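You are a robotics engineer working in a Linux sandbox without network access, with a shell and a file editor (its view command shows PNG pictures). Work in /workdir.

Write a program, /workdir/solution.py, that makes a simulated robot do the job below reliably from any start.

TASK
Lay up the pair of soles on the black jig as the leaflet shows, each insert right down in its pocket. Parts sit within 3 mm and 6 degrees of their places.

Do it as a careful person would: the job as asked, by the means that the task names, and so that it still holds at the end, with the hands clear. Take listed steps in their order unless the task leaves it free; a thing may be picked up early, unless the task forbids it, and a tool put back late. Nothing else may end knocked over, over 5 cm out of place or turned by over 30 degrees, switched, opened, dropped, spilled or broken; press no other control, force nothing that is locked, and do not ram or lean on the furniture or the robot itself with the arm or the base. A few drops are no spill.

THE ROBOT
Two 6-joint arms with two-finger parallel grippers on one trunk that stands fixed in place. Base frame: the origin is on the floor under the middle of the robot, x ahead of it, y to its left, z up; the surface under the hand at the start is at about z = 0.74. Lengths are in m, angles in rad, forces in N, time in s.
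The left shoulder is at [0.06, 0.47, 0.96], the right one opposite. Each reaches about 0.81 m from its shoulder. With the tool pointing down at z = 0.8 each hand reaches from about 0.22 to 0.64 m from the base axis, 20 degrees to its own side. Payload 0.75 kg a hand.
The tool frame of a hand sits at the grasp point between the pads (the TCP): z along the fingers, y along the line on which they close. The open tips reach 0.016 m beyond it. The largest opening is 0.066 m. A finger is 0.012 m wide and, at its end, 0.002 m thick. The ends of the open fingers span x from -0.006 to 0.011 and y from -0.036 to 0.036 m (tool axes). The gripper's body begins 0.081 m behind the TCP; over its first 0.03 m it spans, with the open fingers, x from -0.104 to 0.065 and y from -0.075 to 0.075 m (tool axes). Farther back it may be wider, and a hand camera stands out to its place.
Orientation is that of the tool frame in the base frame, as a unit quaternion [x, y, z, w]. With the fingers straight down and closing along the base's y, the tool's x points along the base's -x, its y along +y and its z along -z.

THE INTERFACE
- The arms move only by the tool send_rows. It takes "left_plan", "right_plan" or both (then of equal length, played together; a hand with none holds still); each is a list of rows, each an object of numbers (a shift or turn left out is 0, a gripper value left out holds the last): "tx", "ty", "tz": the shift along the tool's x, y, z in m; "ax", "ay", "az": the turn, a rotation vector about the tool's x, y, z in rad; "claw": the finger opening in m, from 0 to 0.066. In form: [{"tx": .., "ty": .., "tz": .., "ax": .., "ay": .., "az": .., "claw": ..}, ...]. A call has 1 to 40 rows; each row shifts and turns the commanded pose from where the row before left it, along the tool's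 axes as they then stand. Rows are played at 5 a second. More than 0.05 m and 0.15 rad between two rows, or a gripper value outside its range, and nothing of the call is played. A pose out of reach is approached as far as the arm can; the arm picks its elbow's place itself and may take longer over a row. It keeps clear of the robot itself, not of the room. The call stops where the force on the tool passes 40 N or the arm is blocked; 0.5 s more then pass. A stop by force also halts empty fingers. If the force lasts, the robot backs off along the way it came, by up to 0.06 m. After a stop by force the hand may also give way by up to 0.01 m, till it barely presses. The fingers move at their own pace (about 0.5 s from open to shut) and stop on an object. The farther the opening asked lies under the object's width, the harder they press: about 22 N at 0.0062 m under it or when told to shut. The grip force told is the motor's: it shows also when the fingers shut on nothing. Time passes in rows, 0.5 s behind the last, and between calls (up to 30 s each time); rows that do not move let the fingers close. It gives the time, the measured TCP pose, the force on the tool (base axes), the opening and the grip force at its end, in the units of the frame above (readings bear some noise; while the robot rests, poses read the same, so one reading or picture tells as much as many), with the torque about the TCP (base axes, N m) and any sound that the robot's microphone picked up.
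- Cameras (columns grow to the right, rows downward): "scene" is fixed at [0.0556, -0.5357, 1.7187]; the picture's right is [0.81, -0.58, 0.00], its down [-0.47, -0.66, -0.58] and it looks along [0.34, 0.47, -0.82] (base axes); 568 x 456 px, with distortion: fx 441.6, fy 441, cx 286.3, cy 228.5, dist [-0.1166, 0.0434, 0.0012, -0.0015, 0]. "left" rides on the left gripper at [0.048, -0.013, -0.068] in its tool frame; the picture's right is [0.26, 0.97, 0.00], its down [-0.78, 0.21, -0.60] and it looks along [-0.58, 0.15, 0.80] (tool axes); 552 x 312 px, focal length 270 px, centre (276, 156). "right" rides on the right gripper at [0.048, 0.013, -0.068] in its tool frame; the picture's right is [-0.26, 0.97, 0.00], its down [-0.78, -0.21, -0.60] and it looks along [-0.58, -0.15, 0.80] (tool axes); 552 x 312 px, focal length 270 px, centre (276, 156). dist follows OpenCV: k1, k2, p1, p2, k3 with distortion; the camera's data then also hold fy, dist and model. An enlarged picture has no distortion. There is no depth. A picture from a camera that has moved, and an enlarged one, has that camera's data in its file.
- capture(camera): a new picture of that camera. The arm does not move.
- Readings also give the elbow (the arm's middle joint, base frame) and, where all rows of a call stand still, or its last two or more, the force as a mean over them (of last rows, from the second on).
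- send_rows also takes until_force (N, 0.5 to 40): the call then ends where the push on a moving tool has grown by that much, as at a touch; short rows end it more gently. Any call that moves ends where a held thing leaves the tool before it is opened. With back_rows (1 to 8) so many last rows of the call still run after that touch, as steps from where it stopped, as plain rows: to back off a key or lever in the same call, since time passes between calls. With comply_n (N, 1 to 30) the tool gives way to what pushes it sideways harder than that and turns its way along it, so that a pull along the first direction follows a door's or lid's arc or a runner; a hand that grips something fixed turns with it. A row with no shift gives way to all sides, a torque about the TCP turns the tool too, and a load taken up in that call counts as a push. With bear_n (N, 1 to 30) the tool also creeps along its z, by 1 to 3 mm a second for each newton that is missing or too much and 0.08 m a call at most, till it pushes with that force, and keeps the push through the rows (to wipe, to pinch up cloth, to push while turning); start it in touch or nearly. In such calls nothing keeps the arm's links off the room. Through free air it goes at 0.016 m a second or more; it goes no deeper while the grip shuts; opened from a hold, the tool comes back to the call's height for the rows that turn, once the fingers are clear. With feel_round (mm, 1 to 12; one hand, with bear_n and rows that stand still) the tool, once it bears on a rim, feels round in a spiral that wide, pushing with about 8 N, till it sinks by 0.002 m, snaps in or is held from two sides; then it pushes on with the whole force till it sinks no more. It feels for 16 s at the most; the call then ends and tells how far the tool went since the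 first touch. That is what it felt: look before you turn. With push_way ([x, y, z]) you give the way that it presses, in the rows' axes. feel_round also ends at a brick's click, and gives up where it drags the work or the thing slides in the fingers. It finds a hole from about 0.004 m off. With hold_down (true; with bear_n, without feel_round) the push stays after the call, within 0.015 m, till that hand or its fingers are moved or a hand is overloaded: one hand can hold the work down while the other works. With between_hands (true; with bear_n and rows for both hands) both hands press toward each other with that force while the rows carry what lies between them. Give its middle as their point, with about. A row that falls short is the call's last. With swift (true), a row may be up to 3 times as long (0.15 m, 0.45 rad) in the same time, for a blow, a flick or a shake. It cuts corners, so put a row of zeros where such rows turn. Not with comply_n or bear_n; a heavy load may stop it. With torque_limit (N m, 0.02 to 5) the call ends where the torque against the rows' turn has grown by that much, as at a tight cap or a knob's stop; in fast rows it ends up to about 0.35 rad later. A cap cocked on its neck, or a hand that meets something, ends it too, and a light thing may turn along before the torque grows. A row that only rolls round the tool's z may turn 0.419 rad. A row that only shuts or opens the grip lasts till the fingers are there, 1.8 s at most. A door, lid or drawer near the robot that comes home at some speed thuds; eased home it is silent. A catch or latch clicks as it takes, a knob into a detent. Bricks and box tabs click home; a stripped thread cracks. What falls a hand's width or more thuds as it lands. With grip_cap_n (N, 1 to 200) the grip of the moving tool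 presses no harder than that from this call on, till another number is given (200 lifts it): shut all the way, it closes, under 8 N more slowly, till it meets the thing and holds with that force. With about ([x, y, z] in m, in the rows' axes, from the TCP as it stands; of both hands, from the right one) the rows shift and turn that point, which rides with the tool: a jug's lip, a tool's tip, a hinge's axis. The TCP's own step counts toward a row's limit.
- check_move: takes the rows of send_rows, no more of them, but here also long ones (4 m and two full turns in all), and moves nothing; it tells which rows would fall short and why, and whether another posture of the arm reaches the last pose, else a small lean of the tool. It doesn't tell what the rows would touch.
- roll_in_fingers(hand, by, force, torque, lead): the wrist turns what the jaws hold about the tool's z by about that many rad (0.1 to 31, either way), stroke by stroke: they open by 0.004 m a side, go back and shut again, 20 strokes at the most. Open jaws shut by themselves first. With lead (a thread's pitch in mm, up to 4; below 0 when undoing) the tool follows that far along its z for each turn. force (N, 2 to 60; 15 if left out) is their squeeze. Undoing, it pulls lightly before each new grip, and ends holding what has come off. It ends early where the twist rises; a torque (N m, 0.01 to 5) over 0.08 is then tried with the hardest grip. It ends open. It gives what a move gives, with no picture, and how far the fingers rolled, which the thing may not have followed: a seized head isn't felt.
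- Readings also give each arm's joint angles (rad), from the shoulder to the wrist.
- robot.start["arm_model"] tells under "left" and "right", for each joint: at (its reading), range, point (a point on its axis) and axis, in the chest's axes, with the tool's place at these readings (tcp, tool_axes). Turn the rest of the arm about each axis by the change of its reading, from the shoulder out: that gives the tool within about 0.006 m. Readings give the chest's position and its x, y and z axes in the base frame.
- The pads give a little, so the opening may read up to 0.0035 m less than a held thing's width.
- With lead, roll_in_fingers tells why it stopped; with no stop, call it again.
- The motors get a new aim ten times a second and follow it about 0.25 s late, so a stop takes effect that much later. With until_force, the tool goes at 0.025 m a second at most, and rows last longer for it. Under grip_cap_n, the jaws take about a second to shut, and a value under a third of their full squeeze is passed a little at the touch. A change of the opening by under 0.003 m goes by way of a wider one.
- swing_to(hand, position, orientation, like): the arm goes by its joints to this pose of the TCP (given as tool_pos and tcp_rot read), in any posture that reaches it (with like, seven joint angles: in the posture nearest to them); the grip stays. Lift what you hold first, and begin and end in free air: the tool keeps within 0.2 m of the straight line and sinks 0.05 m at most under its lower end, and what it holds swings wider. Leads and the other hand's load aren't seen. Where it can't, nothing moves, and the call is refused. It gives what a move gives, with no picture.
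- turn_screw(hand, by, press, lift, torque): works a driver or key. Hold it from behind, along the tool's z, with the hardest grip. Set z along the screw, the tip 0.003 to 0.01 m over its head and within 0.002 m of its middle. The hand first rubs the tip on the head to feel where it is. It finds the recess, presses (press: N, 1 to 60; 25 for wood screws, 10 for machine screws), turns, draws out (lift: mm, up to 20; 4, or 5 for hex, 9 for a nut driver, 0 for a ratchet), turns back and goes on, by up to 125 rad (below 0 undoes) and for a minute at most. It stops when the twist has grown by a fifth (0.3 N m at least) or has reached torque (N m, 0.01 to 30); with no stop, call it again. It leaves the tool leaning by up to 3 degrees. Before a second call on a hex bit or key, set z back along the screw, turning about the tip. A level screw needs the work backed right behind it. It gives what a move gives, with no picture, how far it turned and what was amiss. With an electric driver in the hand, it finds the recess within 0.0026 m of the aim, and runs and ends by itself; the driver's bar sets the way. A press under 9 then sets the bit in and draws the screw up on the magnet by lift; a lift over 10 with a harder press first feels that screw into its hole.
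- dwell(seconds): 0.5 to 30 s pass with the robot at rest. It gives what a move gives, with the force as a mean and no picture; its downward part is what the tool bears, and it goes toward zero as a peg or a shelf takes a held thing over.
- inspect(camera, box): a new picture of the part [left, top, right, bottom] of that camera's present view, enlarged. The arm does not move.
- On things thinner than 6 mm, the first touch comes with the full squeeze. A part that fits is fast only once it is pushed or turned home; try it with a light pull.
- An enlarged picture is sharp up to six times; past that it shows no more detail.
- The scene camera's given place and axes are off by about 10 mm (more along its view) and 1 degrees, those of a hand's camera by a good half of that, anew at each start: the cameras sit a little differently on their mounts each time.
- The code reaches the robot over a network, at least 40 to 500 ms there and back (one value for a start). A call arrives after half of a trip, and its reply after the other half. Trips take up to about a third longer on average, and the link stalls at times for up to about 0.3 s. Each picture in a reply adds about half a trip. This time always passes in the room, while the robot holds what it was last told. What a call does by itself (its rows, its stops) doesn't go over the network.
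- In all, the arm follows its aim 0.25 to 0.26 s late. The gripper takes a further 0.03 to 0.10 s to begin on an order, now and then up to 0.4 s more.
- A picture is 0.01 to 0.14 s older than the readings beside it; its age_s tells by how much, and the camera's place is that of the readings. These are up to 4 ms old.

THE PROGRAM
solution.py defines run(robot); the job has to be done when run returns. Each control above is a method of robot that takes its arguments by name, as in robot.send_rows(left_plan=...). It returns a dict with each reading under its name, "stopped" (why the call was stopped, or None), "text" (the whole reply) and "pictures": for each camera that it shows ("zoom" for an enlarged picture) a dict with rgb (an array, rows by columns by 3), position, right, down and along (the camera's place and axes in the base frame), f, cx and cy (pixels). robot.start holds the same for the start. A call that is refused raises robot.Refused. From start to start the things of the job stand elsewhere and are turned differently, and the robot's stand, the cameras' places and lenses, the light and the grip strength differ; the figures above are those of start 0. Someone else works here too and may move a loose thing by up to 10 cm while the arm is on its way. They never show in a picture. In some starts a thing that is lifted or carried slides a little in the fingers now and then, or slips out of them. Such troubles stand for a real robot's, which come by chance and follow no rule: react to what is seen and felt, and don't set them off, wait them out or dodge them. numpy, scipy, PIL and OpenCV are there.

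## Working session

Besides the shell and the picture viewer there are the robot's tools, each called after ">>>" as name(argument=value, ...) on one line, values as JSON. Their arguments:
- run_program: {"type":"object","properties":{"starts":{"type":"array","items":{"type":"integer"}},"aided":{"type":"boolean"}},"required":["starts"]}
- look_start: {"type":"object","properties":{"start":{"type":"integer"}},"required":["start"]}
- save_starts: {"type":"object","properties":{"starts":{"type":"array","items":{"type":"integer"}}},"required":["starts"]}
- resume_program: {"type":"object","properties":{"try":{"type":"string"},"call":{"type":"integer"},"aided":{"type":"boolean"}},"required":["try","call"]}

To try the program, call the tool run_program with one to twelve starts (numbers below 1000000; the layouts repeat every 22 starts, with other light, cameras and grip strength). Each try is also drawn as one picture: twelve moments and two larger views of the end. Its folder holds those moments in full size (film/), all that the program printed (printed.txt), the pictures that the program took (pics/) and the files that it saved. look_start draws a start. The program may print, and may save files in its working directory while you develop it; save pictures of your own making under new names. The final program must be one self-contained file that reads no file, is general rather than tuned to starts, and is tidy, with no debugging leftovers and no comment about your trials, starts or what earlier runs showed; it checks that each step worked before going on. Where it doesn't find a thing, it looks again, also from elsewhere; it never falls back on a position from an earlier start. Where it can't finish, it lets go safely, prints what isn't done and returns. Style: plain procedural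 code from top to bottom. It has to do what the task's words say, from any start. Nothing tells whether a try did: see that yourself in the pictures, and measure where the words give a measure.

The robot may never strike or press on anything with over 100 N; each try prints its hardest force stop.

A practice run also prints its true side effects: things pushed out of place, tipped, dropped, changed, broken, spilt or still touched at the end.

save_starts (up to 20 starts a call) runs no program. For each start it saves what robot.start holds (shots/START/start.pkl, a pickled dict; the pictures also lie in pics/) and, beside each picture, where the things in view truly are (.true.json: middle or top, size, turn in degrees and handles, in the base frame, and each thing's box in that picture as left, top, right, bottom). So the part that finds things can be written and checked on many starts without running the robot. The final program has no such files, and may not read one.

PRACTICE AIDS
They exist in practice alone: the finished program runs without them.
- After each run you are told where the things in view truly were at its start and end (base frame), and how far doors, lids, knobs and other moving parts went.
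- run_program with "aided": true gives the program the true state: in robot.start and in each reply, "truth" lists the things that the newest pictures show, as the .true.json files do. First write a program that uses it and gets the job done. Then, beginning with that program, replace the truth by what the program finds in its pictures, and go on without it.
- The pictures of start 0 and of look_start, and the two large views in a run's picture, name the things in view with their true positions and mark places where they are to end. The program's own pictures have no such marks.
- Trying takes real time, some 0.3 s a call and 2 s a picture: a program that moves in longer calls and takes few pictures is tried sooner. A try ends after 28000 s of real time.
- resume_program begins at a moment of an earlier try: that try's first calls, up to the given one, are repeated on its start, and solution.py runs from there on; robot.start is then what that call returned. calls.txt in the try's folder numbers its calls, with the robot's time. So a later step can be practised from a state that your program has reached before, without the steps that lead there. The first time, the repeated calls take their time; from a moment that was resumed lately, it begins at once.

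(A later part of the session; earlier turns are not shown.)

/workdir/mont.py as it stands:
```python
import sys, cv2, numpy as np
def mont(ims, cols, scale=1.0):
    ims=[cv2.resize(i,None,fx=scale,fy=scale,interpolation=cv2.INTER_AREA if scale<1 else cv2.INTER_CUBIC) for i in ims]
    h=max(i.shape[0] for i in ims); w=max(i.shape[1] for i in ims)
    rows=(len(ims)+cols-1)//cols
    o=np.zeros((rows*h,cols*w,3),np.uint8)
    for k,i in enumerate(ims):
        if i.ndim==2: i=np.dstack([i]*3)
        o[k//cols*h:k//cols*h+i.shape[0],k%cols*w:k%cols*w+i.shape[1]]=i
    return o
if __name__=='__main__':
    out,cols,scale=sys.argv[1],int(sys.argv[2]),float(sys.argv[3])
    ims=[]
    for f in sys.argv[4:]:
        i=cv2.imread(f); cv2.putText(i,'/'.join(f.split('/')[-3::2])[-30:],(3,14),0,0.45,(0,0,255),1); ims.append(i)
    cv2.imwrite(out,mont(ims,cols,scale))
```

View /workdir/tmp/b.png

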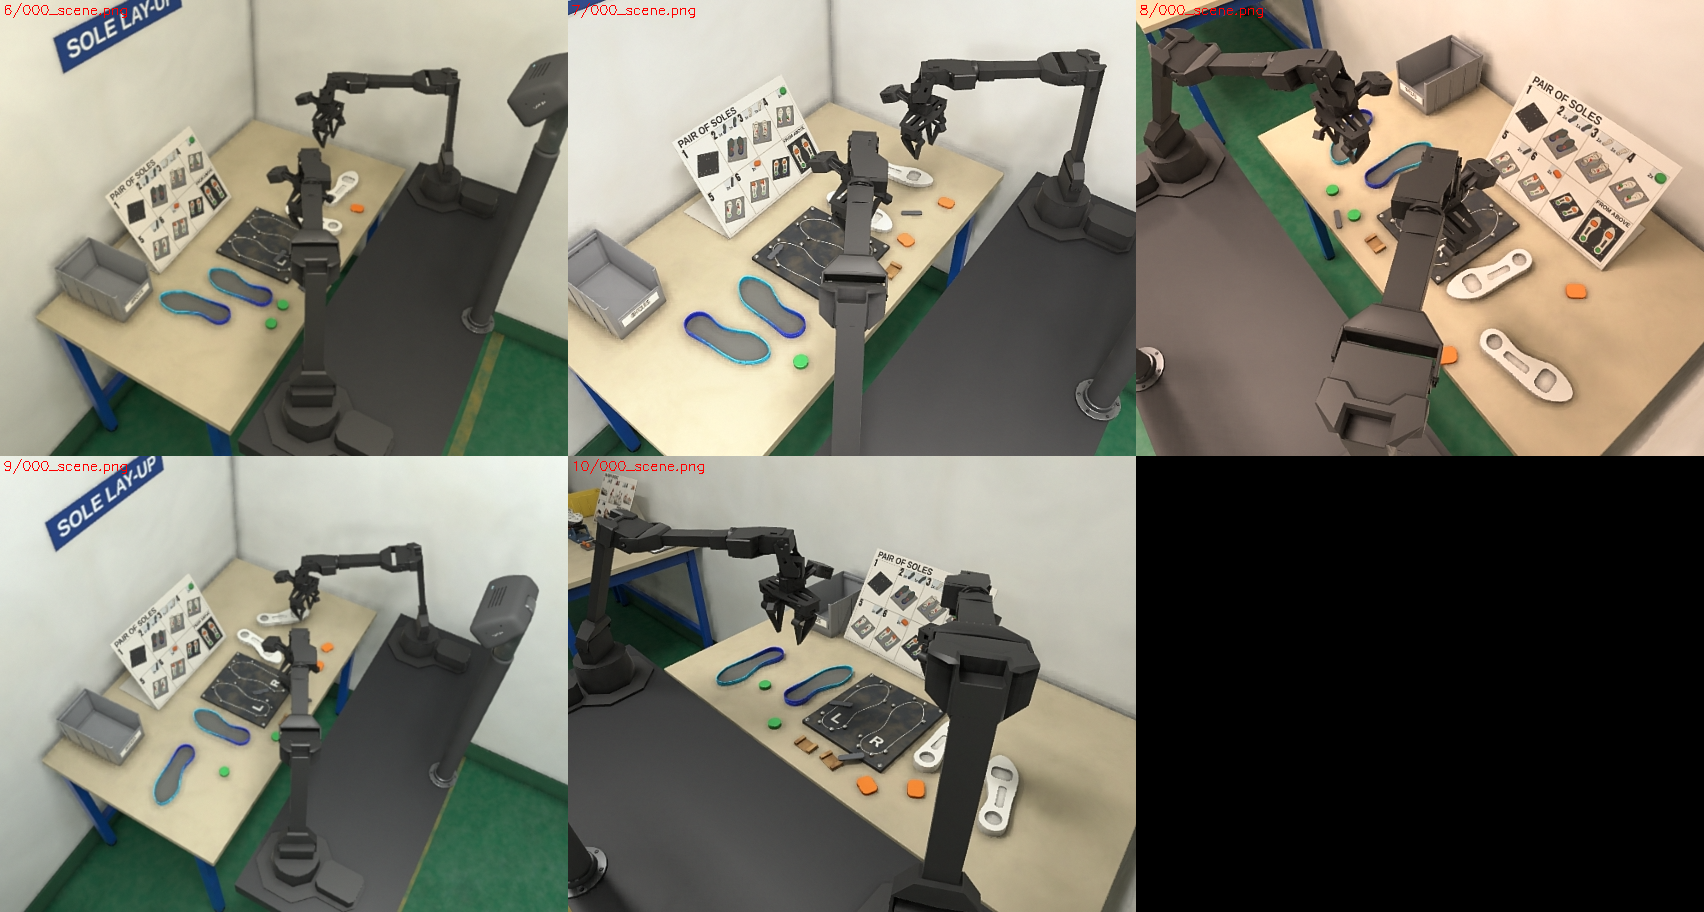

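```bash
cd /workdir; cat > solution.py <<'EOF'
import numpy as np, cv2, pickle, time, os
from scipy.spatial.transform import Rotation as Rot
np.set_printoptions(precision=4, suppress=True, linewidth=200)
def pose(r,h): return np.array(r[h+'_tool_pos']), Rot.from_quat(r[h+'_tcp_rot']).as_matrix()
def show(tag,r,h):
    p,R=pose(r,h)
    print(tag, 't',r['time_s'], p, np.degrees(Rot.from_matrix(R@np.diag([-1,1,-1.])).as_rotvec()), r[h+'_ft_force'], r[h+'_joint angles'], r['stopped'], list(r.get('pictures',{}).keys()))
def run(robot):
    print(os.getcwd(), os.path.exists('/workdir/mont.py'))
    r=robot.start; show('start',r,'left')
    t=time.time()
    r=robot.send_rows(left_plan=[{}]*2); show('zero',r,'left'); print(r['text'], time.time()-t)
    print({k:v for k,v in r.items() if k not in('pictures','text','truth')})
    r=robot.send_rows(left_plan=[{}]*2); show('zero',r,'left')
    r=robot.send_rows(right_plan=[{'ty':-0.04}]*5); show('right',r,'right')
    r=robot.send_rows(left_plan=[{'tx':-0.02,'ty':-0.02,'tz':0.02}]*5); show('go',r,'left')
    r=robot.dwell(seconds=1); show('dw',r,'left')
    for ax in ['tx','ty','tz']:
        for s in [1,1,1,1,1,-1,-1,-1,-1,-1]:
            r=robot.send_rows(left_plan=[{ax:0.002*s}]); show(ax+str(s),r,'left')
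    print(robot.check_move(left_plan=[{'tx':-0.5}])['text'])
    r=robot.swing_to(hand='left',position=[0.42,0.0,0.92],orientation=[0,1,0,0]); show('swing',r,'left'); print(r['text'])
    r=robot.capture(camera='left'); print(r['text'], r.keys())
    r=robot.inspect(camera='left',box=[0,0,552,312]); print(r['text'], r['pictures']['zoom']['rgb'].shape, r.keys())
    r=robot.inspect(camera='left',box=[176,56,376,256]); print(r['text'], r['pictures']['zoom']['rgb'].shape)
    r=robot.inspect(camera='left',box=[138,78,414,234]); print(r['text'], r['pictures']['zoom']['rgb'].shape)
EOF
```

```text
(no output)
```

>>> run_program(starts=[0])

```text
start 0: the program crashed; ended at 31 s after 37 calls; force stops 0; side effects: none; picture: runs/003_start0/film.png
truly, at the start (base frame, m): left-foot outsole middle [0.561, 0.161, 0.749], turned -1.0 degrees; left-foot midsole middle [0.531, -0.276, 0.752], turned -165.0 degrees; heel cushion middle [0.321, 0.274, 0.746], turned -67.0 degrees; arch shank middle [0.49, -0.068, 0.755], turned 89.0 degrees; forefoot pad middle [0.372, -0.249, 0.744], turned -166.0 degrees; right-foot outsole middle [0.518, 0.391, 0.749], turned -86.0 degrees; right-foot midsole middle [0.571, -0.419, 0.752], turned 7.0 degrees; heel cushion middle [0.359, 0.118, 0.746], turned 68.0 degrees; arch shank middle [0.272, 0.129, 0.743], turned 101.0 degrees; forefoot pad middle [0.282, -0.259, 0.744], turned -33.0 degrees; shank rest middle [0.298, 0.01, 0.745], turned -90.0 degrees
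truly, at the end (base frame, m): left-foot outsole middle [0.561, 0.161, 0.749], turned -1.0 degrees; left-foot midsole middle [0.531, -0.276, 0.752], turned -165.0 degrees; heel cushion middle [0.321, 0.274, 0.746], turned -67.0 degrees; arch shank middle [0.49, -0.068, 0.755], turned 89.0 degrees; forefoot pad middle [0.372, -0.249, 0.744], turned -166.0 degrees; right-foot outsole middle [0.518, 0.391, 0.749], turned -86.0 degrees; right-foot midsole middle [0.571, -0.419, 0.752], turned 7.0 degrees; heel cushion middle [0.359, 0.118, 0.746], turned 68.0 degrees; arch shank middle [0.272, 0.129, 0.743], turned 101.0 degrees; forefoot pad middle [0.282, -0.259, 0.744], turned -33.0 degrees; shank rest middle [0.298, 0.01, 0.745], turned -90.0 degrees; shank rest middle [0.298, -0.11, 0.745], turned -90.0 degrees; leaflet middle [0.802, 0.003, 0.873], turned -87.0 degrees
.1458 -0.1146] [-9.4, 10.6, -3.5] [0.857, 0.803, 0.0, 0.85, 0.003, 1.52, 0.853] None []
ty-1 t 21.9 [0.4204 0.0522 0.9046] [ 0.9167  0.9167 -0.1146] [-13.7, 15.2, -3.4] [0.859, 0.803, 0.0, 0.84, 0.003, 1.524, 0.855] None []
ty-1 t 22.7 [0.4199 0.0496 0.9073] [ 0.6875  0.8021 -0.2292] [-14.9, 19.0, -2.4] [0.862, 0.806, 0.0, 0.824, 0.003, 1.531, 0.857] None []
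tz1 t 23.5 [0.4198 0.0494 0.9073] [ 0.6875  0.8021 -0.2292] [-8.8, 10.8, 0.7] [0.862, 0.806, 0.0, 0.824, 0.003, 1.531, 0.857] None []
tz1 t 24.3 [0.4206 0.0487 0.9062] [ 0.5729  0.5729 -0.2292] [-5.8, 6.2, 1.2] [0.862, 0.808, 0.0, 0.824, 0.002, 1.525, 0.857] None []
tz1 t 25.1 [0.4212 0.0482 0.9058] [ 0.3438  0.3438 -0.2292] [3.0, -2.4, 4.4] [0.862, 0.808, 0.0, 0.826, 0.002, 1.518, 0.857] None []
tz1 t 25.9 [0.421  0.0481 0.9037] [ 0.3438  0.3438 -0.2292] [2.9, -2.6, 3.9] [0.862, 0.808, 0.0, 0.831, 0.002, 1.511, 0.857] None []
tz1 t 26.7 [0.4209 0.048  0.9021] [ 0.3438  0.3438 -0.2292] [2.8, -3.2, 4.7] [0.862, 0.808, 0.0, 0.836, 0.002, 1.506, 0.857] None []
tz-1 t 27.5 [0.4209 0.048  0.9018] [ 0.3438  0.3438 -0.2292] [-0.9, 2.4, 1.7] [0.862, 0.81, 0.0, 0.836, 0.002, 1.506, 0.859] None []
tz-1 t 28.3 [0.4199 0.0494 0.9018] [ 0.8021  0.6875 -0.2292] [-15.6, 17.4, -1.7] [0.862, 0.812, 0.0, 0.833, 0.002, 1.518, 0.859] None []
tz-1 t 29.2 [0.4196 0.0498 0.9021] [ 1.0313  0.9167 -0.2292] [-14.0, 16.3, -2.8] [0.862, 0.812, 0.0, 0.831, 0.002, 1.522, 0.859] None []
tz-1 t 30.0 [0.4205 0.0486 0.9054] [ 0.8021  0.6875 -0.2292] [-15.4, 18.6, -2.5] [0.862, 0.813, 0.0, 0.815, 0.0, 1.532, 0.859] None []
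tz-1 t 30.8 [0.4203 0.0489 0.9055] [ 0.9167  0.8021 -0.2292] [-14.4, 16.2, -4.3] [0.862, 0.813, 0.0, 0.815, 0.0, 1.534, 0.859] None []
left hand would fall short: row 1 (row 1: the arm is stretched; short by 0.457 m and 0.0 rad; no clear posture reaches the last pose from here)
Traceback (most recent call last):
  File "solution.py", line 22, in run
    r=robot.swing_to(hand='left',position=[0.42,0.0,0.92],orientation=[0,1,0,0]); show('swing',r,'left'); print(r['text'])
Refused: it found no way there; nothing moved
```

```bash
cd /workdir; d=$(ls -d runs/* | tail -1); echo $d; cat $d/printed.txt | cut -c1-1200; ls $d/pics | wc -l
```

```text
runs/003_start0
/workdir/runs/003_start0 True
start t 0.0 [0.321  0.1473 1.0083] [ 0.8021  0.5729 -0.2292] [-0.8, -0.3, -0.4] [0.89, 0.208, 0.0, 1.473, 0.0, 1.478, 0.887] None ['scene', 'right', 'left']
zero t 1.0 [0.3207 0.1472 1.0083] [ 0.6875  0.6875 -0.2292] [1.4, -2.2, 1.9] [0.89, 0.208, 0.0, 1.473, 0.002, 1.478, 0.887] None []
time_s: 1.0
left_tool_pos: [0.3207, 0.1472, 1.0083]
left_tcp_rot: [0.002, 1.0, 0.006, -0.006]
left_ft_force: [1.4, -2.2, 1.9]
left_mean force: [1.22, -1.89, 1.13]
left_torque: [0.12, -0.03, -0.01]
left_width: 0.0658
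left_grip_force: 0.0
left_joint angles: [0.89, 0.208, 0.0, 1.473, 0.002, 1.478, 0.887]
left_elbow: [0.1372, 0.3749, 1.2418]
right_tool_pos: [0.3265, -0.133, 0.9971]
right_tcp_rot: [-0.003, 1.0, -0.006, -0.004]
right_ft_force: [-1.2, -1.0, -1.9]
right_mean force: [-0.76, -1.37, -1.51]
right_torque: [0.29, -0.19, 0.03]
right_width: 0.0659
right_grip_force: 0.1
right_joint angles: [0.902, 0.262, 0.0, 1.433, 0.0, 1.463, 0.895]
right_elbow: [0.1434, -0.3635, 1.2351]
left joints allow a turn about the tool's z of: [3.84, -2.094]
chest position: [0.0, -0.0001, 0.9598]
chest axes: [[1.0, 0.0, 0.0], [0.0, 1.0, 0.0], [0.0, 0.0, 1.0]] 0.882148265838623
{'stopped': None, 'time_s': 1.0, 'left_tool_pos': [0.3207, 0.1472, 1.0083], 'left_tcp_rot': [0.002, 1.0, 0.006, -0.006], 'left_ft_force': [1.4, -2.2, 1.9], 'left_mean force': [1.22, -1.89, 1.13], 'left_torque': [0.12, -0.03, -0.01], 'left_width': 0.0658, 'left_grip_force': 0.0, 'left_joint angles': [0.89, 0.208, 0.0, 1.473, 0.002, 1.478, 0.887], 'left_elbow': [0.1372, 0.3749, 1.2418], 'right_tool_pos': [0.3265, -0.133, 0.9971], 'right_tcp_rot': [-0.003, 1.0, -0.006, -0.004], 'right_ft_force': [-1.2, -1.0, -1.9], 'right_mean force': [-0.76, -1.37, -1.51], 'right_torque': [0.29, -0.19, 0.03], 'right_width': 0.0659, 'right_grip_force': 0.1, 'right_joint angles': [0.902, 0.262, 0.0, 1.433, 0.0, 1.463, 0.895], 'right_elbow': [0.1434, -0.3635, 1.2351], "left joints allow a turn about the tool's z of": [3.84, -2.094], 'chest position': [0.0, -0.0001, 0.9598], 'chest axes': [[1.0, 0.0, 0.0], [0.0, 1.0, 0.0], [0.0, 0.0, 1.0]]}
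zero t 2.0 [0.3206 0.1472 1.0082] [ 0.6875  0.6875 -0.2292] [1.2, -2.8, 1.2] [0.89, 0.208, 0.0, 1.473, 0.002, 1.478, 0.887] None []
right t 3.6 [ 0.3271 -0.3334  0.9994] [-0.5729  1.0313  0.2292] [8.6, 4.0, 2.5] [0.475, -0.157, 0.0, 1.953, -0.002, 1.368, 0.471] None []
go t 5.2 [0.4174 0.0491 0.9073] [ 0.8021  0.8021 -0.2292] [-14.4, 15.9, -3.3] [0.866, 0.801, 0.0, 0.834, 0.002, 1.527, 0.862] None []
dw t 6.8 [0.4182 0.0479 0.9079] [ 0.6875  0.6875 -0.3438] [-15.2, 16.5, -2.5] [0.866, 0.806, 0.0, 0.822, 0.002, 1.532, 0.86] None []
tx1 t 7.6 [0.4183 0.0479 0.9078] [ 0.6875  0.6875 -0.3438] [5.1, -6.5, 4.1] [0.866, 0.806, 0.0, 0.824, 0.002, 1.531, 0.86] None []
tx1 t 8.4 [0.4177 0.0489 0.9044] [ 0.9167  0.9167 -0.2292] [8.8, -10.3, 2.8] [0.866, 0.805, 0.0, 0.836, 0.002, 1.522, 0.862] None []
tx1 t 9.2 [0.416  0.0495 0.9012] [ 1.0313  1.1458 -0.2292] [11.6, -13.5, 3.4] [0.867, 0.805, 0.0, 0.848, 0.002, 1.517, 0.864] None []
tx1 t 10.0 [0.4136 0.048  0.9003] [ 1.1458  1.2604 -0.2292] [12.5, -15.4, 1.5] [0.873, 0.803, 0.0, 0.852, 0.002, 1.517, 0.867] None []
tx1 t 10.8 [0.4112 0.0496 0.8955] [ 1.6041  1.4895 -0.2292] [18.0, -20.5, 0.9] [0.874, 0.803, 0.0, 0.871, 0.002, 1.506, 0.871] None []
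tx-1 t 11.6 [0.4112 0.0495 0.8956] [ 1.6041  1.4895 -0.2292] [6.0, -8.3, -3.0] [0.874, 0.803, 0.0, 0.871, 0.002, 1.508, 0.871] None []
tx-1 t 12.4 [0.4116 0.0489 0.898 ] [ 1.4895  1.375  -0.2292] [-7.3, 8.5, -5.5] [0.874, 0.803, 0.0, 0.86, 0.002, 1.513, 0.871] None []
tx-1 t 13.2 [0.4139 0.0476 0.9026] [ 1.1458  1.1458 -0.2292] [-10.9, 13.3, -4.3] [0.873, 0.805, 0.0, 0.843, 0.002, 1.522, 0.867] None []
tx-1 t 14.0 [0.4158 0.047  0.906 ] [ 0.8021  0.8021 -0.3438] [-13.8, 16.6, -4.0] [0.871, 0.805, 0.0, 0.831, 0.002, 1.527, 0.866] None []
tx-1 t 14.8 [0.4181 0.047  0.9069] [ 0.6875  0.8021 -0.3438] [-15.3, 18.1, -3.3] [0.867, 0.81, 0.0, 0.819, 0.002, 1.532, 0.862] None []
ty1 t 15.6 [0.419  0.0478 0.9065] [ 0.8021  0.8021 -0.3438] [0.2, -1.3, 2.5] [0.866, 0.812, 0.0, 0.817, 0.002, 1.534, 0.86] None []
ty1 t 16.3 [0.419  0.05   0.9022] [ 1.0313  1.1458 -0.2292] [11.7, -13.3, 2.9] [0.862, 0.81, 0.0, 0.834, 0.002, 1.524, 0.857] None []
ty1 t 17.1 [0.4192 0.0528 0.8982] [ 1.2604  1.2604 -0.2292] [13.9, -16.5, 2.0] [0.859, 0.81, 0.0, 0.848, 0.003, 1.517, 0.855] None []
ty1 t 17.9 [0.4184 0.0547 0.8945] [ 1.6041  1.6041 -0.2292] [17.8, -20.0, 0.7] [0.859, 0.808, 0.0, 0.862, 0.003, 1.51, 0.853] None []
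ty1 t 18.7 [0.419  0.0573 0.8948] [ 1.7186  1.6041 -0.2292] [18.1, -21.9, 0.5] [0.853, 0.801, 0.0, 0.874, 0.003, 1.508, 0.85] None []
ty-1 t 19.5 [0.419  0.0574 0.895 ] [ 1.7186  1.6041 -0.2292] [12.6, -12.0, -0.9] [0.853, 0.801, 0.0, 0.874, 0.003, 1.508, 0.85] None []
ty-1 t 20.3 [0.4189 0.0572 0.8957] [ 1.7186  1.6041 -0.1146] [-4.4, 5.1, -5.2] [0.853, 0.801, 0.0, 0.871, 0.003, 1.51, 0.85] None []
ty-1 t 21.1 [0.4199 0.0542 0.9016] [ 1.1458  1.1458 -0.1146] [-9.4, 10.6, -3.5] [0.857, 0.803, 0.0, 0.85, 0.003, 1.52, 0.853] None []
ty-1 t 21.9 [0.4204 0.0522 0.9046] [ 0.9167  0.9167 -0.1146] [-13.7, 15.2, -3.4] [0.859, 0.803, 0.0, 0.84, 0.003, 1.524, 0.855] None []
ty-1 t 22.7 [0.4199 0.0496 0.9073] [ 0.6875  0.8021 -0.2292] [-14.9, 19.0, -2.4] [0.862, 0.806, 0.0, 0.824, 0.003, 1.531, 0.857] None []
tz1 t 23.5 [0.4198 0.0494 0.9073] [ 0.6875  0.8021 -0.2292] [-8.8, 10.8, 0.7] [0.862, 0.806, 0.0, 0.824, 0.003, 1.531, 0.857] None []
tz1 t 24.3 [0.4206 0.0487 0.9062] [ 0.5729  0.5729 -0.2292] [-5.8, 6.2, 1.2] [0.862, 0.808, 0.0, 0.824, 0.002, 1.525, 0.857] None []
tz1 t 25.1 [0.4212 0.0482 0.9058] [ 0.3438  0.3438 -0.2292] [3.0, -2.4, 4.4] [0.862, 0.808, 0.0, 0.826, 0.002, 1.518, 0.857] None []
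tz1 t 25.9 [0.421  0.0481 0.9037] [ 0.3438  0.3438 -0.2292] [2.9, -2.6, 3.9] [0.862, 0.808, 0.0, 0.831, 0.002, 1.511, 0.857] None []
tz1 t 26.7 [0.4209 0.048  0.9021] [ 0.3438  0.3438 -0.2292] [2.8, -3.2, 4.7] [0.862, 0.808, 0.0, 0.836, 0.002, 1.506, 0.857] None []
tz-1 t 27.5 [0.4209 0.048  0.9018] [ 0.3438  0.3438 -0.2292] [-0.9, 2.4, 1.7] [0.862, 0.81, 0.0, 0.836, 0.002, 1.506, 0.859] None []
tz-1 t 28.3 [0.4199 0.0494 0.9018] [ 0.8021  0.6875 -0.2292] [-15.6, 17.4, -1.7] [0.862, 0.812, 0.0, 0.833, 0.002, 1.518, 0.859] None []
tz-1 t 29.2 [0.4196 0.0498 0.9021] [ 1.0313  0.9167 -0.2292] [-14.0, 16.3, -2.8] [0.862, 0.812, 0.0, 0.831, 0.002, 1.522, 0.859] None []
tz-1 t 30.0 [0.4205 0.0486 0.9054] [ 0.8021  0.6875 -0.2292] [-15.4, 18.6, -2.5] [0.862, 0.813, 0.0, 0.815, 0.0, 1.532, 0.859] None []
tz-1 t 30.8 [0.4203 0.0489 0.9055] [ 0.9167  0.8021 -0.2292] [-14.4, 16.2, -4.3] [0.862, 0.813, 0.0, 0.815, 0.0, 1.534, 0.859] None []
left hand would fall short: row 1 (row 1: the arm is stretched; short by 0.457 m and 0.0 rad; no clear posture reaches the last pose from here)
Traceback (most recent call last):
  File "solution.py", line 22, in run
    r=robot.swing_to(hand='left',position=[0.42,0.0,0.92],orientation=[0,1,0,0]); show('swing',r,'left'); print(r['text'])
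Refused: it found no way there; nothing moved
6
```

```bash
cd /workdir; cat > kin.py <<'EOF'
import numpy as np
from scipy.spatial.transform import Rotation as Rot
np.set_printoptions(precision=4, suppress=True, linewidth=200)
J6=[0,1,3,4,5,6]
def rv(v): return Rot.from_rotvec(v).as_matrix()
def logr(R): return Rot.from_matrix(R).as_rotvec()
def model(start,h):
    m=start['arm_model'][h]; c=np.array(start['chest position'])
    ax=np.array(m['axis'])[J6]; ax/=np.linalg.norm(ax,axis=1)[:,None]
    u,_,vt=np.linalg.svd(np.array(m['tool_axes']).T)
    return dict(at=np.array(m['at'])[J6],pt=np.array(m['point'])[J6]+c,ax=ax,p=np.array(m['tcp'])+c,R=u@vt,rng=np.array(m['range'])[J6])
def fk(m,q):
    R=np.eye(3);t=np.zeros(3);A=[];P=[]
    for i in range(6):
        a=R@m['ax'][i];p=R@m['pt'][i]+t;A.append(a);P.append(p)
        D=rv(a*(q[i]-m['at'][i]));R=D@R;t=D@(t-p)+p
    tcp=R@m['p']+t;A=np.array(A)
    return tcp,R@m['R'],np.vstack([np.cross(A,tcp-np.array(P)).T,A.T])
def ik(m,p,R,q):
    q=np.array(q,float)
    for _ in range(60):
        a,B,J=fk(m,q);e=np.r_[p-a,logr(R@B.T)]
        if np.abs(e).max()<1e-7:break
        d=np.linalg.solve(J.T@J+1e-6*np.eye(6),J.T@e);q+=d*min(1,0.3/np.abs(d).max())
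    return q
EOF
python3 - <<'EOF'
import pickle,re,json
from kin import *
s=pickle.load(open('shots/0/start.pkl','rb'))
m=model(s,'left')
p=np.array(s['left_tool_pos']);R=Rot.from_quat(s['left_tcp_rot']).as_matrix()
print(fk(m,m['at'])[:2],R)
q=m['at']
p=p+R@np.array([-0.1,-0.1,0.1])
for l in open('runs/003_start0/printed.txt'):
    mm=re.match(r'(go|dw|t[xyz])(-?1)? t (\S+) \[(.*?)\] \[(.*?)\] \[(.*?)\] \[(.*?)\]',l)
    if not mm: continue
    if mm[2]: p=p+R[:,'xyz'.index(mm[1][1])]*0.002*int(mm[2])
    q=ik(m,p,R,q); qa=np.array(eval(mm[7]))[J6]; pa=np.array([float(x) for x in mm[4].split()])
    print(mm[1],mm[2],(pa-p)*1000,q,(q-qa)*1000,(fk(m,qa)[0]-pa)*1000)
EOF
cat runs/003_start0/calls.txt | head -5; ls -la --time-style=full-iso runs/003_start0 runs/003_start0/pics
```

```text
(array([0.3211, 0.1474, 1.0081]), array([[-0.9999,  0.0033, -0.0102],
       [ 0.0032,  0.9999,  0.014 ],
       [ 0.0103,  0.0139, -0.9999]])) [[-0.9999  0.0041 -0.01  ]
 [ 0.0039  0.9999  0.014 ]
 [ 0.01    0.014  -0.9999]]
go None [-2.1901  0.7805  1.3858] [ 0.8652  0.8087  0.8228 -0.0008  1.5278  0.8604] [ -0.826    7.6887 -11.1821  -2.8467   0.7557  -1.5605] [ 0.19   -0.0125 -0.4414]
dw None [-1.3901 -0.4195  1.9858] [ 0.8652  0.8087  0.8228 -0.0008  1.5278  0.8604] [-0.826   2.6887  0.8179 -2.8467 -4.2443  0.4395] [ 0.2674  0.1561 -0.2395]
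tx 1 [ 0.7098 -0.4274  1.8658] [ 0.8679  0.8015  0.8361 -0.0008  1.5217  0.8632] [ 1.9011 -4.4884 12.1026 -2.7994 -9.3494  3.1693] [ 0.0154  0.3348 -0.7347]
tx 1 [ 2.1097  0.5648 -1.5543] [ 0.8706  0.7945  0.8491 -0.0008  1.5157  0.8659] [  4.641  -10.5153  13.0826  -2.7519  -6.3002   3.9111] [ 0.1112 -0.0725 -0.362 ]
tx 1 [ 2.4095  1.1569 -4.7743] [ 0.8734  0.7876  0.8618 -0.0007  1.5099  0.8687] [  6.3937 -17.4007  13.7756  -2.7041  -7.1055   4.6651] [ 0.3077  0.2447 -0.7169]
tx 1 [ 2.0094 -0.351  -5.6944] [ 0.8762  0.7808  0.8742 -0.0007  1.5042  0.8714] [  3.1593 -22.1523  22.1971  -2.656  -12.7733   4.4312] [-0.3209  0.2123  0.1116]
tx 1 [  1.6093   1.2412 -10.5145] [ 0.8789  0.7742  0.8864 -0.0006  1.4987  0.8742] [  4.9377 -28.7773  15.3616  -2.6077  -7.3108   3.2096] [ 0.2894 -0.1064 -0.7084]
tx -1 [ -0.3906   1.149  -10.3944] [ 0.8762  0.7808  0.8742 -0.0007  1.5042  0.8714] [  2.1593 -22.1523   3.1971  -2.656   -3.7733   0.4312] [ 0.0332  0.2997 -0.7928]
tx -1 [-1.9905  0.5569 -7.9743] [ 0.8734  0.7876  0.8618 -0.0007  1.5099  0.8687] [ -0.6063 -15.4007   1.7756  -2.7041  -3.1055  -2.3349] [ 0.6086 -0.2657  0.0468]
tx -1 [-1.6903 -0.7352 -3.3543] [ 0.8706  0.7945  0.8491 -0.0008  1.5157  0.8659] [ -2.359  -10.5153   6.0826  -2.7519  -6.3002  -1.0889] [-0.043  -0.0767 -0.6217]
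tx -1 [-1.7902 -1.3274  0.0658] [ 0.8679  0.8015  0.8361 -0.0008  1.5217  0.8632] [-3.0989 -3.4884  5.1026 -2.7994 -5.3494 -2.8307] [-0.0335 -0.0334 -0.4655]
tx -1 [-1.4901 -1.3195  0.9858] [ 0.8652  0.8087  0.8228 -0.0008  1.5278  0.8604] [-1.826  -1.3113  3.8179 -2.8467 -4.2443 -1.5605] [ 0.2299  0.3628 -0.5674]
ty 1 [-0.5982 -2.5193  0.5579] [ 0.8628  0.8003  0.8383 -0.0009  1.5207  0.8581] [ -3.1697 -11.6621  21.2571  -2.8893 -13.335   -1.8954] [-0.2946 -0.0237 -0.6764]
ty 1 [-0.6064 -2.3191 -3.7701] [ 0.8605  0.7922  0.8533 -0.0009  1.5138  0.8558] [ -1.5261 -17.825   19.3127  -2.9321 -10.23    -1.2426] [ 0.3359  0.4444 -0.3258]
ty 1 [-0.4145 -1.5189 -7.7981] [ 0.8581  0.7842  0.868  -0.001   1.5071  0.8534] [ -0.8954 -25.8126  20.0102  -3.9752  -9.9423  -1.6023] [ 0.1089 -0.0933 -0.4702]
ty 1 [ -1.2227  -1.6187 -11.526 ] [ 0.8557  0.7764  0.8824 -0.001   1.5005  0.851 ] [ -3.2776 -31.6362  20.3722  -4.0186  -9.4833  -1.9745] [-0.1762 -0.7358  0.1976]
ty 1 [ -0.6308  -1.0185 -11.254 ] [ 0.8533  0.7687  0.8964 -0.0011  1.4941  0.8486] [  0.3271 -32.3058  22.4191  -4.0623 -13.8633  -1.3594] [0.4588 0.2568 0.2313]
ty -1 [ -0.6227   1.0813 -11.026 ] [ 0.8557  0.7764  0.8824 -0.001   1.5005  0.851 ] [  2.7224 -24.6362   8.3722  -4.0186  -7.4833   1.0255] [0.4588 0.1568 0.0313]
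ty -1 [ -0.7145   2.8811 -10.2981] [ 0.8581  0.7842  0.868  -0.001   1.5071  0.8534] [  5.1046 -16.8126  -2.9898  -3.9752  -2.9423   3.3977] [0.7508 0.137  0.2184]
ty -1 [ 0.2936  1.8809 -4.3701] [ 0.8605  0.7922  0.8533 -0.0009  1.5138  0.8558] [  3.4739 -10.825    3.3127  -3.9321  -6.23     2.7574] [-0.1672 -0.301  -0.584 ]
ty -1 [ 0.8018  1.8807 -1.3421] [ 0.8628  0.8003  0.8383 -0.0009  1.5207  0.8581] [ 3.8303 -2.6621 -1.7429 -3.8893 -3.335   3.1046] [-0.5663 -0.1017 -0.6268]
ty -1 [0.3099 1.2805 1.3858] [ 0.8652  0.8087  0.8228 -0.0008  1.5278  0.8604] [ 3.174   2.6887 -1.1821 -3.8467 -3.2443  3.4395] [-0.0521 -0.059  -0.2343]
tz 1 [0.2298 1.0524 3.3855] [ 0.8652  0.8092  0.8285 -0.0008  1.5215  0.8604] [ 3.1686  3.2077  4.531  -3.8478 -9.4764  3.4397] [ 0.0479  0.141  -0.2343]
tz 1 [1.0498 0.3244 4.2852] [ 0.8652  0.8098  0.8341 -0.0008  1.5153  0.8604] [ 3.1632  1.7909 10.1268 -2.8489 -9.6555  3.4398] [ 0.11    0.1423 -0.263 ]
tz 1 [ 1.6697 -0.2036  5.8849] [ 0.8652  0.8104  0.8396 -0.0009  1.5092  0.8604] [ 3.1578  2.4371 13.6081 -2.85   -8.7829  3.4399] [ 0.1357 -0.0873 -0.4744]
tz 1 [ 1.4897 -0.3317  5.7846] [ 0.8652  0.8111  0.845  -0.0009  1.5031  0.8604] [ 3.1524  3.1446 13.9775 -2.8512 -7.8598  3.44  ] [ 0.5316 -0.2157  0.1253]
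tz 1 [ 1.4096 -0.4597  6.1843] [ 0.8651  0.8119  0.8502 -0.0009  1.4971  0.8604] [ 3.147   3.9124 14.2375 -2.8524 -8.8876  3.44  ] [ 0.5625 -0.0352  0.2292]
tz -1 [ 1.3897 -0.4317  3.8846] [ 0.8652  0.8111  0.845  -0.0009  1.5031  0.8604] [ 3.1524  1.1446  8.9775 -2.8512 -2.8598  1.44  ] [ 0.4869  0.0532 -0.5819]
tz -1 [0.3697 0.9964 1.8849] [ 0.8652  0.8104  0.8396 -0.0009  1.5092  0.8604] [ 3.1578 -1.5629  6.6081 -2.85   -8.7829  1.4399] [ 0.2841  0.0555 -0.7656]
tz -1 [0.0498 1.4244 0.1852] [ 0.8652  0.8098  0.8341 -0.0008  1.5153  0.8604] [ 3.1632 -2.2091  3.1268 -2.8489 -6.6555  1.4398] [ 0.3528 -0.0746 -0.4584]
tz -1 [0.9298 0.2524 1.4855] [ 0.8652  0.8092  0.8285 -0.0008  1.5215  0.8604] [  3.1686  -3.7923  13.531   -0.8478 -10.4764   1.4397] [0.7016 0.2826 0.4523]
tz -1 [ 0.7099  0.5805 -0.4142] [ 0.8652  0.8087  0.8228 -0.0008  1.5278  0.8604] [ 3.174  -4.3113  7.8179 -0.8467 -6.2443  1.4395] [0.6416 0.2858 0.3599]
1 1.0 s send_rows
2 2.0 s send_rows
3 3.6 s send_rows
4 5.2 s send_rows
5 6.8 s dwell
runs/003_start0:
total 1076
drwxr-xr-x 4 agent agent    4096 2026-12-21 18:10:48.179731461 +0000 .
drwxr-xr-x 4 agent agent    4096 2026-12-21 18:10:11.175730185 +0000 ..
-rw-r--r-- 1 agent agent     700 1970-01-01 00:00:00.000000000 +0000 calls.txt
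drwxr-xr-x 2 agent agent    4096 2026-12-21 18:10:48.163731460 +0000 film
-rw-r--r-- 1 agent agent 1065196 1970-01-01 00:00:00.000000000 +0000 film.png
drwxr-xr-x 2 agent agent    4096 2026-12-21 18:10:12.710694481 +0000 pics
-rw-r--r-- 1 agent agent    7484 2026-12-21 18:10:41.807731241 +0000 printed.txt
-rw-r--r-- 1 agent agent    1807 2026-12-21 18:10:11.185635698 +0000 solution.py

runs/003_start0/pics:
total 808
drwxr-xr-x 2 agent agent   4096 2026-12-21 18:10:12.710694481 +0000 .
drwxr-xr-x 4 agent agent   4096 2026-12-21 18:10:48.179731461 +0000 ..
-rw-r--r-- 1 agent agent    197 1970-01-01 00:00:00.000000000 +0000 000_left.json
-rw-r--r-- 1 agent agent 229242 1970-01-01 00:00:00.000000000 +0000 000_left.png
-rw-r--r-- 1 agent agent    196 1970-01-01 00:00:00.000000000 +0000 000_right.json
-rw-r--r-- 1 agent agent 222246 1970-01-01 00:00:00.000000000 +0000 000_right.png
-rw-r--r-- 1 agent agent    278 1970-01-01 00:00:00.000000000 +0000 000_scene.json
-rw-r--r-- 1 agent agent 350581 1970-01-01 00:00:00.000000000 +0000 000_scene.png
```

```bash
cd /workdir; mkdir -p dev; cat > dev/base0.py <<'EOF'
import numpy as np, cv2, pickle, time
from scipy.spatial.transform import Rotation as Rot
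np.set_printoptions(precision=4, suppress=True, linewidth=200)
J6=[0,1,3,4,5,6]
def rv(v): return Rot.from_rotvec(v).as_matrix()
def logr(R): return Rot.from_matrix(R).as_rotvec()
def model(start,h):
    m=start['arm_model'][h]; c=np.array(start['chest position'])
    ax=np.array(m['axis'])[J6]; ax/=np.linalg.norm(ax,axis=1)[:,None]
    u,_,vt=np.linalg.svd(np.array(m['tool_axes']).T)
    return dict(at=np.array(m['at'])[J6],pt=np.array(m['point'])[J6]+c,ax=ax,p=np.array(m['tcp'])+c,R=u@vt,rng=np.array(m['range'])[J6])
def fk(m,q):
    R=np.eye(3);t=np.zeros(3);A=[];P=[]
    for i in range(6):
        a=R@m['ax'][i];p=R@m['pt'][i]+t;A.append(a);P.append(p)
        D=rv(a*(q[i]-m['at'][i]));R=D@R;t=D@(t-p)+p
    tcp=R@m['p']+t;A=np.array(A)
    return tcp,R@m['R'],np.vstack([np.cross(A,tcp-np.array(P)).T,A.T])
def ik(m,p,R,q):
    q=np.array(q,float)
    for _ in range(80):
        a,B,J=fk(m,q);e=np.r_[p-a,logr(R@B.T)]
        if np.abs(e).max()<1e-7:break
        d=np.linalg.solve(J.T@J+1e-6*np.eye(6),J.T@e);q+=d*min(1,0.3/np.abs(d).max())
    q[5]=(q[5]+np.pi)%(2*np.pi)-np.pi
    return q
def ori(az,tilt,flip=False):
    R=rv([0,0,np.radians(az)])@rv([0,-np.radians(tilt),0])@np.diag([-1.,1,-1])
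    return R@np.diag([-1.,-1,1]) if flip else R
S={};LOG=[]
def init(robot):
    S['robot']=robot;S['r']=robot.start
    for h in('left','right'):
        m=model(robot.start,h);S[h]=dict(m=m,q=m['at'].copy(),p=m['p'].copy(),R=m['R'].copy())
    LOG.append(('start',{},robot.start,{}))
def call(name,**kw):
    t=time.time()
    r=getattr(S['robot'],name)(**kw)
    if 'left_tool_pos' in r:S['r']=r
    LOG.append((name,kw,r,dict(real=time.time()-t,**{h:S[h]['q'].copy() for h in('left','right')})))
    return r
def save(): pickle.dump(LOG,open('log.pkl','wb'))
def rows_for(h,qs,claw=None):
    a=S[h];rows=[]
    for q in qs:
        p,R,_=fk(a['m'],q);t=a['R'].T@(p-a['p']);w=logr(a['R'].T@R)
        row=dict(zip(('tx','ty','tz','ax','ay','az'),map(float,np.r_[t,w])))
        if claw is not None: row['claw']=claw
        rows.append(row);a.update(q=np.array(q),p=p,R=R)
    return rows
def joint_move(h,q1,claw=None,speed=1,**kw):
    a=S[h];q0=a['q'];n=1
    while True:
        qs=[q0+(q1-q0)*k/n for k in range(n+1)];P=[fk(a['m'],q) for q in qs]
        if all(np.linalg.norm(x[0]-y[0])<0.048*speed and np.linalg.norm(logr(x[1].T@y[1]))<0.145*speed for x,y in zip(P,P[1:])):break
        n+=1
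    qs=qs[1:]
    for k in range(0,len(qs),40):
        r=call('send_rows',**{h+'_plan':rows_for(h,qs[k:k+40],claw)},**kw)
    return r
def goto(h,p,R,**kw):
    a=S[h];q=ik(a['m'],np.array(p),R,a['q']);e=np.linalg.norm(fk(a['m'],q)[0]-p)
    if e>1e-3 or (q<a['m']['rng'][:,0]).any() or (q>a['m']['rng'][:,1]).any(): print('UNREACHABLE',h,p,q,e);return None
    r=joint_move(h,q,**kw)
    print(h,'goto',np.array(p),'err',(np.array(r[h+'_tool_pos'])-p)*1000,'q',q,'dq',(np.array(r[h+'_joint angles'])[J6]-q)*1000,r['stopped'],r['time_s'])
    return r
CAM={'left':np.array([0.048,-0.013,-0.068]),'right':np.array([0.048,0.013,-0.068])}
def camto(h,c,R,**kw): return goto(h,np.array(c)-R@CAM[h],R,**kw)
EOF
cat dev/base0.py - > solution.py <<'EOF'
def run(robot):
    init(robot)
    goto('right',[0.30,-0.55,1.0],ori(0,0))
    goto('left',[0.30,0.45,1.0],ori(0,0))
    call('capture',camera='scene')
    call('inspect',camera='scene',box=[235,185,390,310])
    for c,az,t in [([0.47,0.0,1.0],-10,36),([0.45,-0.04,0.92],-20,36),([0.5,0.16,0.92],0,36),([0.56,0.16,0.9],0,36),([0.34,0.12,0.88],0,36),([0.32,0.02,0.88],-30,36)]:
        camto('left',c,ori(az,t,True))
        call('capture',camera='left')
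        call('inspect',camera='left',box=[138,0,414,200])
    goto('left',[0.30,0.45,1.0],ori(0,10,True))
    for c,az,t in [([0.45,-0.1,0.92],10,36),([0.53,-0.28,0.92],0,36),([0.55,-0.42,0.92],0,36),([0.36,-0.25,0.88],0,36)]:
        camto('right',c,ori(az,t,True))
        call('capture',camera='right')
        call('inspect',camera='right',box=[138,0,414,200])
    save()
    for l in LOG[1:]: print(l[0],round(l[3]['real'],2),l[2].get('time_s'))
EOF
```

```text
(no output)
```

>>> run_program(starts=[0], aided=true)

```text
start 0: the program ran to its end; ended at 35 s after 35 calls; force stops 0; side effects: none; picture: runs/004_start0/film.png
truly, at the start (base frame, m): left-foot outsole middle [0.561, 0.161, 0.749], turned -1.0 degrees; left-foot midsole middle [0.531, -0.276, 0.752], turned -165.0 degrees; heel cushion middle [0.321, 0.274, 0.746], turned -67.0 degrees; arch shank middle [0.49, -0.068, 0.755], turned 89.0 degrees; forefoot pad middle [0.372, -0.249, 0.744], turned -166.0 degrees; right-foot outsole middle [0.518, 0.391, 0.749], turned -86.0 degrees; right-foot midsole middle [0.571, -0.419, 0.752], turned 7.0 degrees; heel cushion middle [0.359, 0.118, 0.746], turned 68.0 degrees; arch shank middle [0.272, 0.129, 0.743], turned 101.0 degrees; forefoot pad middle [0.282, -0.259, 0.744], turned -33.0 degrees; shank rest middle [0.298, 0.01, 0.745], turned -90.0 degrees
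truly, at the end (base frame, m): left-foot outsole middle [0.561, 0.161, 0.749], turned -1.0 degrees; left-foot midsole middle [0.531, -0.276, 0.752], turned -165.0 degrees; heel cushion middle [0.321, 0.274, 0.746], turned -67.0 degrees; arch shank middle [0.49, -0.068, 0.755], turned 89.0 degrees; forefoot pad middle [0.372, -0.249, 0.744], turned -166.0 degrees; right-foot outsole middle [0.518, 0.391, 0.749], turned -86.0 degrees; right-foot midsole middle [0.571, -0.419, 0.752], turned 7.0 degrees; heel cushion middle [0.359, 0.118, 0.746], turned 68.0 degrees; arch shank middle [0.272, 0.129, 0.743], turned 101.0 degrees; forefoot pad middle [0.282, -0.259, 0.744], turned -33.0 degrees; shank rest middle [0.298, -0.11, 0.745], turned -90.0 degrees; shank rest middle [0.298, 0.01, 0.745], turned -90.0 degrees
8] None 11.3
left goto [ 0.4466 -0.0526  0.8368] err [ 0.4782 -4.1953  6.9268] q [ 1.0505  0.906   1.0032 -0.5541  0.806  -2.1383] dq [  1.4798   2.0207 -24.1611   8.1183  13.0396  -1.6835] None 12.5
left goto [0.5011 0.147  0.8368] err [ 0.8634 -1.1    -8.5732] q [ 0.784   0.5873  1.6191 -0.8003  0.6175 -1.7652] dq [ -2.0344  25.7056 -17.1482  13.2746   0.4997 -11.8449] None 14.5
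left goto [0.5611 0.147  0.8168] err [-1.8366  1.3     1.5268] q [ 0.6994  0.7495  1.3855 -0.7079  0.6218 -1.9372] dq [ 0.5627 -7.502  10.548   0.9286  1.2305  1.1677] None 15.8
left goto [0.3411 0.107  0.7968] err [ 7.4634 -0.7    -5.9732] q [ 1.147   0.5355  1.9037 -1.009   0.6864 -1.1929] dq [-12.969   28.4958 -23.7277  -5.0173  -0.3928   9.8566] None 17.9
left goto [0.3145 0.0082 0.7968] err [34.2157 79.7266 -1.5732] q [ 1.2083  0.6083  1.7546 -0.9914  0.4608 -1.619 ] dq [-74.3254 -46.2636 100.4082 -13.6151 173.1655 296.0272] None 19.2
left goto [0.3  0.45 1.  ] err [-137.9   31.2   -0.5] q [ 0.096  -0.4896  2.2477 -0.0178  1.209  -3.0416] dq [-111.9796 -552.4446  253.3448  -29.2388  305.971   257.5651] None 23.7
right goto [ 0.4489 -0.087   0.8368] err [-1.1619 -1.1999  1.4268] q [ 0.9253  0.5793  1.6352 -0.8013  0.5928 -1.7879] dq [-0.2937 -5.2507  1.814  12.2894  7.1912 -4.0554] None 29.5
right goto [ 0.5311 -0.267   0.8368] err [ 0.3634  0.1    -9.3732] q [ 0.5213  0.463   1.8528 -0.867   0.3943 -1.8802] dq [ -3.2911  24.0245 -12.7939  22.0187  -0.3086 -14.8241] None 31.4
right goto [ 0.5511 -0.407   0.8368] err [ 1.0634  0.     -7.9732] q [ 0.1673  0.3947  1.9781 -0.5925  0.1761 -2.4213] dq [ -3.2808  24.3495 -16.104   74.4575   6.9004 -72.6563] None 32.9
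right goto [ 0.3611 -0.237   0.7968] err [ 0.1634  2.3    -1.4732] q [ 0.9035  0.3382  2.314  -1.444   0.4846 -0.9163] dq [-1.4749  5.8432 -6.9647  8.9657 -9.5743 -8.7286] None 35.2
send_rows 2.25 3.2
send_rows 1.61 5.4
capture 1.67 None
inspect 1.1 None
send_rows 3.64 11.3
capture 1.31 None
inspect 0.71 None
send_rows 0.87 12.5
capture 0.86 None
inspect 0.78 None
send_rows 1.33 14.5
capture 1.0 None
inspect 0.7 None
send_rows 0.86 15.8
capture 0.85 None
inspect 0.73 None
send_rows 1.44 17.9
capture 1.27 None
inspect 0.62 None
send_rows 0.84 19.2
capture 0.84 None
inspect 0.76 None
send_rows 3.17 23.7
send_rows 4.66 29.5
capture 1.24 None
inspect 0.73 None
send_rows 1.33 31.4
capture 1.0 None
inspect 0.69 None
send_rows 1.1 32.9
capture 0.94 None
inspect 0.72 None
send_rows 1.64 35.2
capture 1.27 None
inspect 0.63 None
```

```bash
cd /workdir; d=$(ls -d runs/* | tail -1); echo $d; cat $d/printed.txt | cut -c1-300; ls $d/pics/*.png
```

```text
runs/004_start0
right goto [ 0.3  -0.55  1.  ] err [ 1.3  0.6 -2.9] q [-0.3213 -0.3278  2.1112 -0.0002  1.359  -0.322 ] dq [ -8.7254  15.7703  -3.1623  16.189    1.958  -13.0138] None 3.2
left goto [0.3  0.45 1.  ] err [ 2.7 -1.3 -0.9] q [ 0.0828 -0.3696  2.1462  0.0001  1.3658  0.082 ] dq [-2.8181 13.6344 -8.2453  8.8941 -0.7582 -7.0168] None 5.4
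left goto [ 0.4689 -0.013   0.9168] err [-2.4619 -0.7001 -0.3732] q [ 1.0057  0.7751  0.9767 -0.5406  1.0054 -2.1062] dq [ 3.3348  4.8959 -9.6769  8.5993 17.5539 -1.8368] None 11.3
left goto [ 0.4466 -0.0526  0.8368] err [ 0.4782 -4.1953  6.9268] q [ 1.0505  0.906   1.0032 -0.5541  0.806  -2.1383] dq [  1.4798   2.0207 -24.1611   8.1183  13.0396  -1.6835] None 12.5
left goto [0.5011 0.147  0.8368] err [ 0.8634 -1.1    -8.5732] q [ 0.784   0.5873  1.6191 -0.8003  0.6175 -1.7652] dq [ -2.0344  25.7056 -17.1482  13.2746   0.4997 -11.8449] None 14.5
left goto [0.5611 0.147  0.8168] err [-1.8366  1.3     1.5268] q [ 0.6994  0.7495  1.3855 -0.7079  0.6218 -1.9372] dq [ 0.5627 -7.502  10.548   0.9286  1.2305  1.1677] None 15.8
left goto [0.3411 0.107  0.7968] err [ 7.4634 -0.7    -5.9732] q [ 1.147   0.5355  1.9037 -1.009   0.6864 -1.1929] dq [-12.969   28.4958 -23.7277  -5.0173  -0.3928   9.8566] None 17.9
left goto [0.3145 0.0082 0.7968] err [34.2157 79.7266 -1.5732] q [ 1.2083  0.6083  1.7546 -0.9914  0.4608 -1.619 ] dq [-74.3254 -46.2636 100.4082 -13.6151 173.1655 296.0272] None 19.2
left goto [0.3  0.45 1.  ] err [-137.9   31.2   -0.5] q [ 0.096  -0.4896  2.2477 -0.0178  1.209  -3.0416] dq [-111.9796 -552.4446  253.3448  -29.2388  305.971   257.5651] None 23.7
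right goto [ 0.4489 -0.087   0.8368] err [-1.1619 -1.1999  1.4268] q [ 0.9253  0.5793  1.6352 -0.8013  0.5928 -1.7879] dq [-0.2937 -5.2507  1.814  12.2894  7.1912 -4.0554] None 29.5
right goto [ 0.5311 -0.267   0.8368] err [ 0.3634  0.1    -9.3732] q [ 0.5213  0.463   1.8528 -0.867   0.3943 -1.8802] dq [ -3.2911  24.0245 -12.7939  22.0187  -0.3086 -14.8241] None 31.4
right goto [ 0.5511 -0.407   0.8368] err [ 1.0634  0.     -7.9732] q [ 0.1673  0.3947  1.9781 -0.5925  0.1761 -2.4213] dq [ -3.2808  24.3495 -16.104   74.4575   6.9004 -72.6563] None 32.9
right goto [ 0.3611 -0.237   0.7968] err [ 0.1634  2.3    -1.4732] q [ 0.9035  0.3382  2.314  -1.444   0.4846 -0.9163] dq [-1.4749  5.8432 -6.9647  8.9657 -9.5743 -8.7286] None 35.2
send_rows 2.25 3.2
send_rows 1.61 5.4
capture 1.67 None
inspect 1.1 None
send_rows 3.64 11.3
capture 1.31 None
inspect 0.71 None
send_rows 0.87 12.5
capture 0.86 None
inspect 0.78 None
send_rows 1.33 14.5
capture 1.0 None
inspect 0.7 None
send_rows 0.86 15.8
capture 0.85 None
inspect 0.73 None
send_rows 1.44 17.9
capture 1.27 None
inspect 0.62 None
send_rows 0.84 19.2
capture 0.84 None
inspect 0.76 None
send_rows 3.17 23.7
send_rows 4.66 29.5
capture 1.24 None
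inspect 0.73 None
send_rows 1.33 31.4
capture 1.0 None
inspect 0.69 None
send_rows 1.1 32.9
capture 0.94 None
inspect 0.72 None
send_rows 1.64 35.2
capture 1.27 None
inspect 0.63 None
runs/004_start0/pics/000_left.png
runs/004_start0/pics/000_right.png
runs/004_start0/pics/000_scene.png
runs/004_start0/pics/004_scene.png
runs/004_start0/pics/005_zoom.png
runs/004_start0/pics/008_left.png
runs/004_start0/pics/009_zoom.png
runs/004_start0/pics/011_left.png
runs/004_start0/pics/012_zoom.png
runs/004_start0/pics/014_left.png
runs/004_start0/pics/015_zoom.png
runs/004_start0/pics/017_left.png
runs/004_start0/pics/018_zoom.png
runs/004_start0/pics/021_left.png
runs/004_start0/pics/022_zoom.png
runs/004_start0/pics/024_left.png
runs/004_start0/pics/025_zoom.png
runs/004_start0/pics/030_right.png
runs/004_start0/pics/031_zoom.png
runs/004_start0/pics/033_right.png
runs/004_start0/pics/034_zoom.png
runs/004_start0/pics/036_right.png
runs/004_start0/pics/037_zoom.png
runs/004_start0/pics/040_right.png
runs/004_start0/pics/041_zoom.png
```

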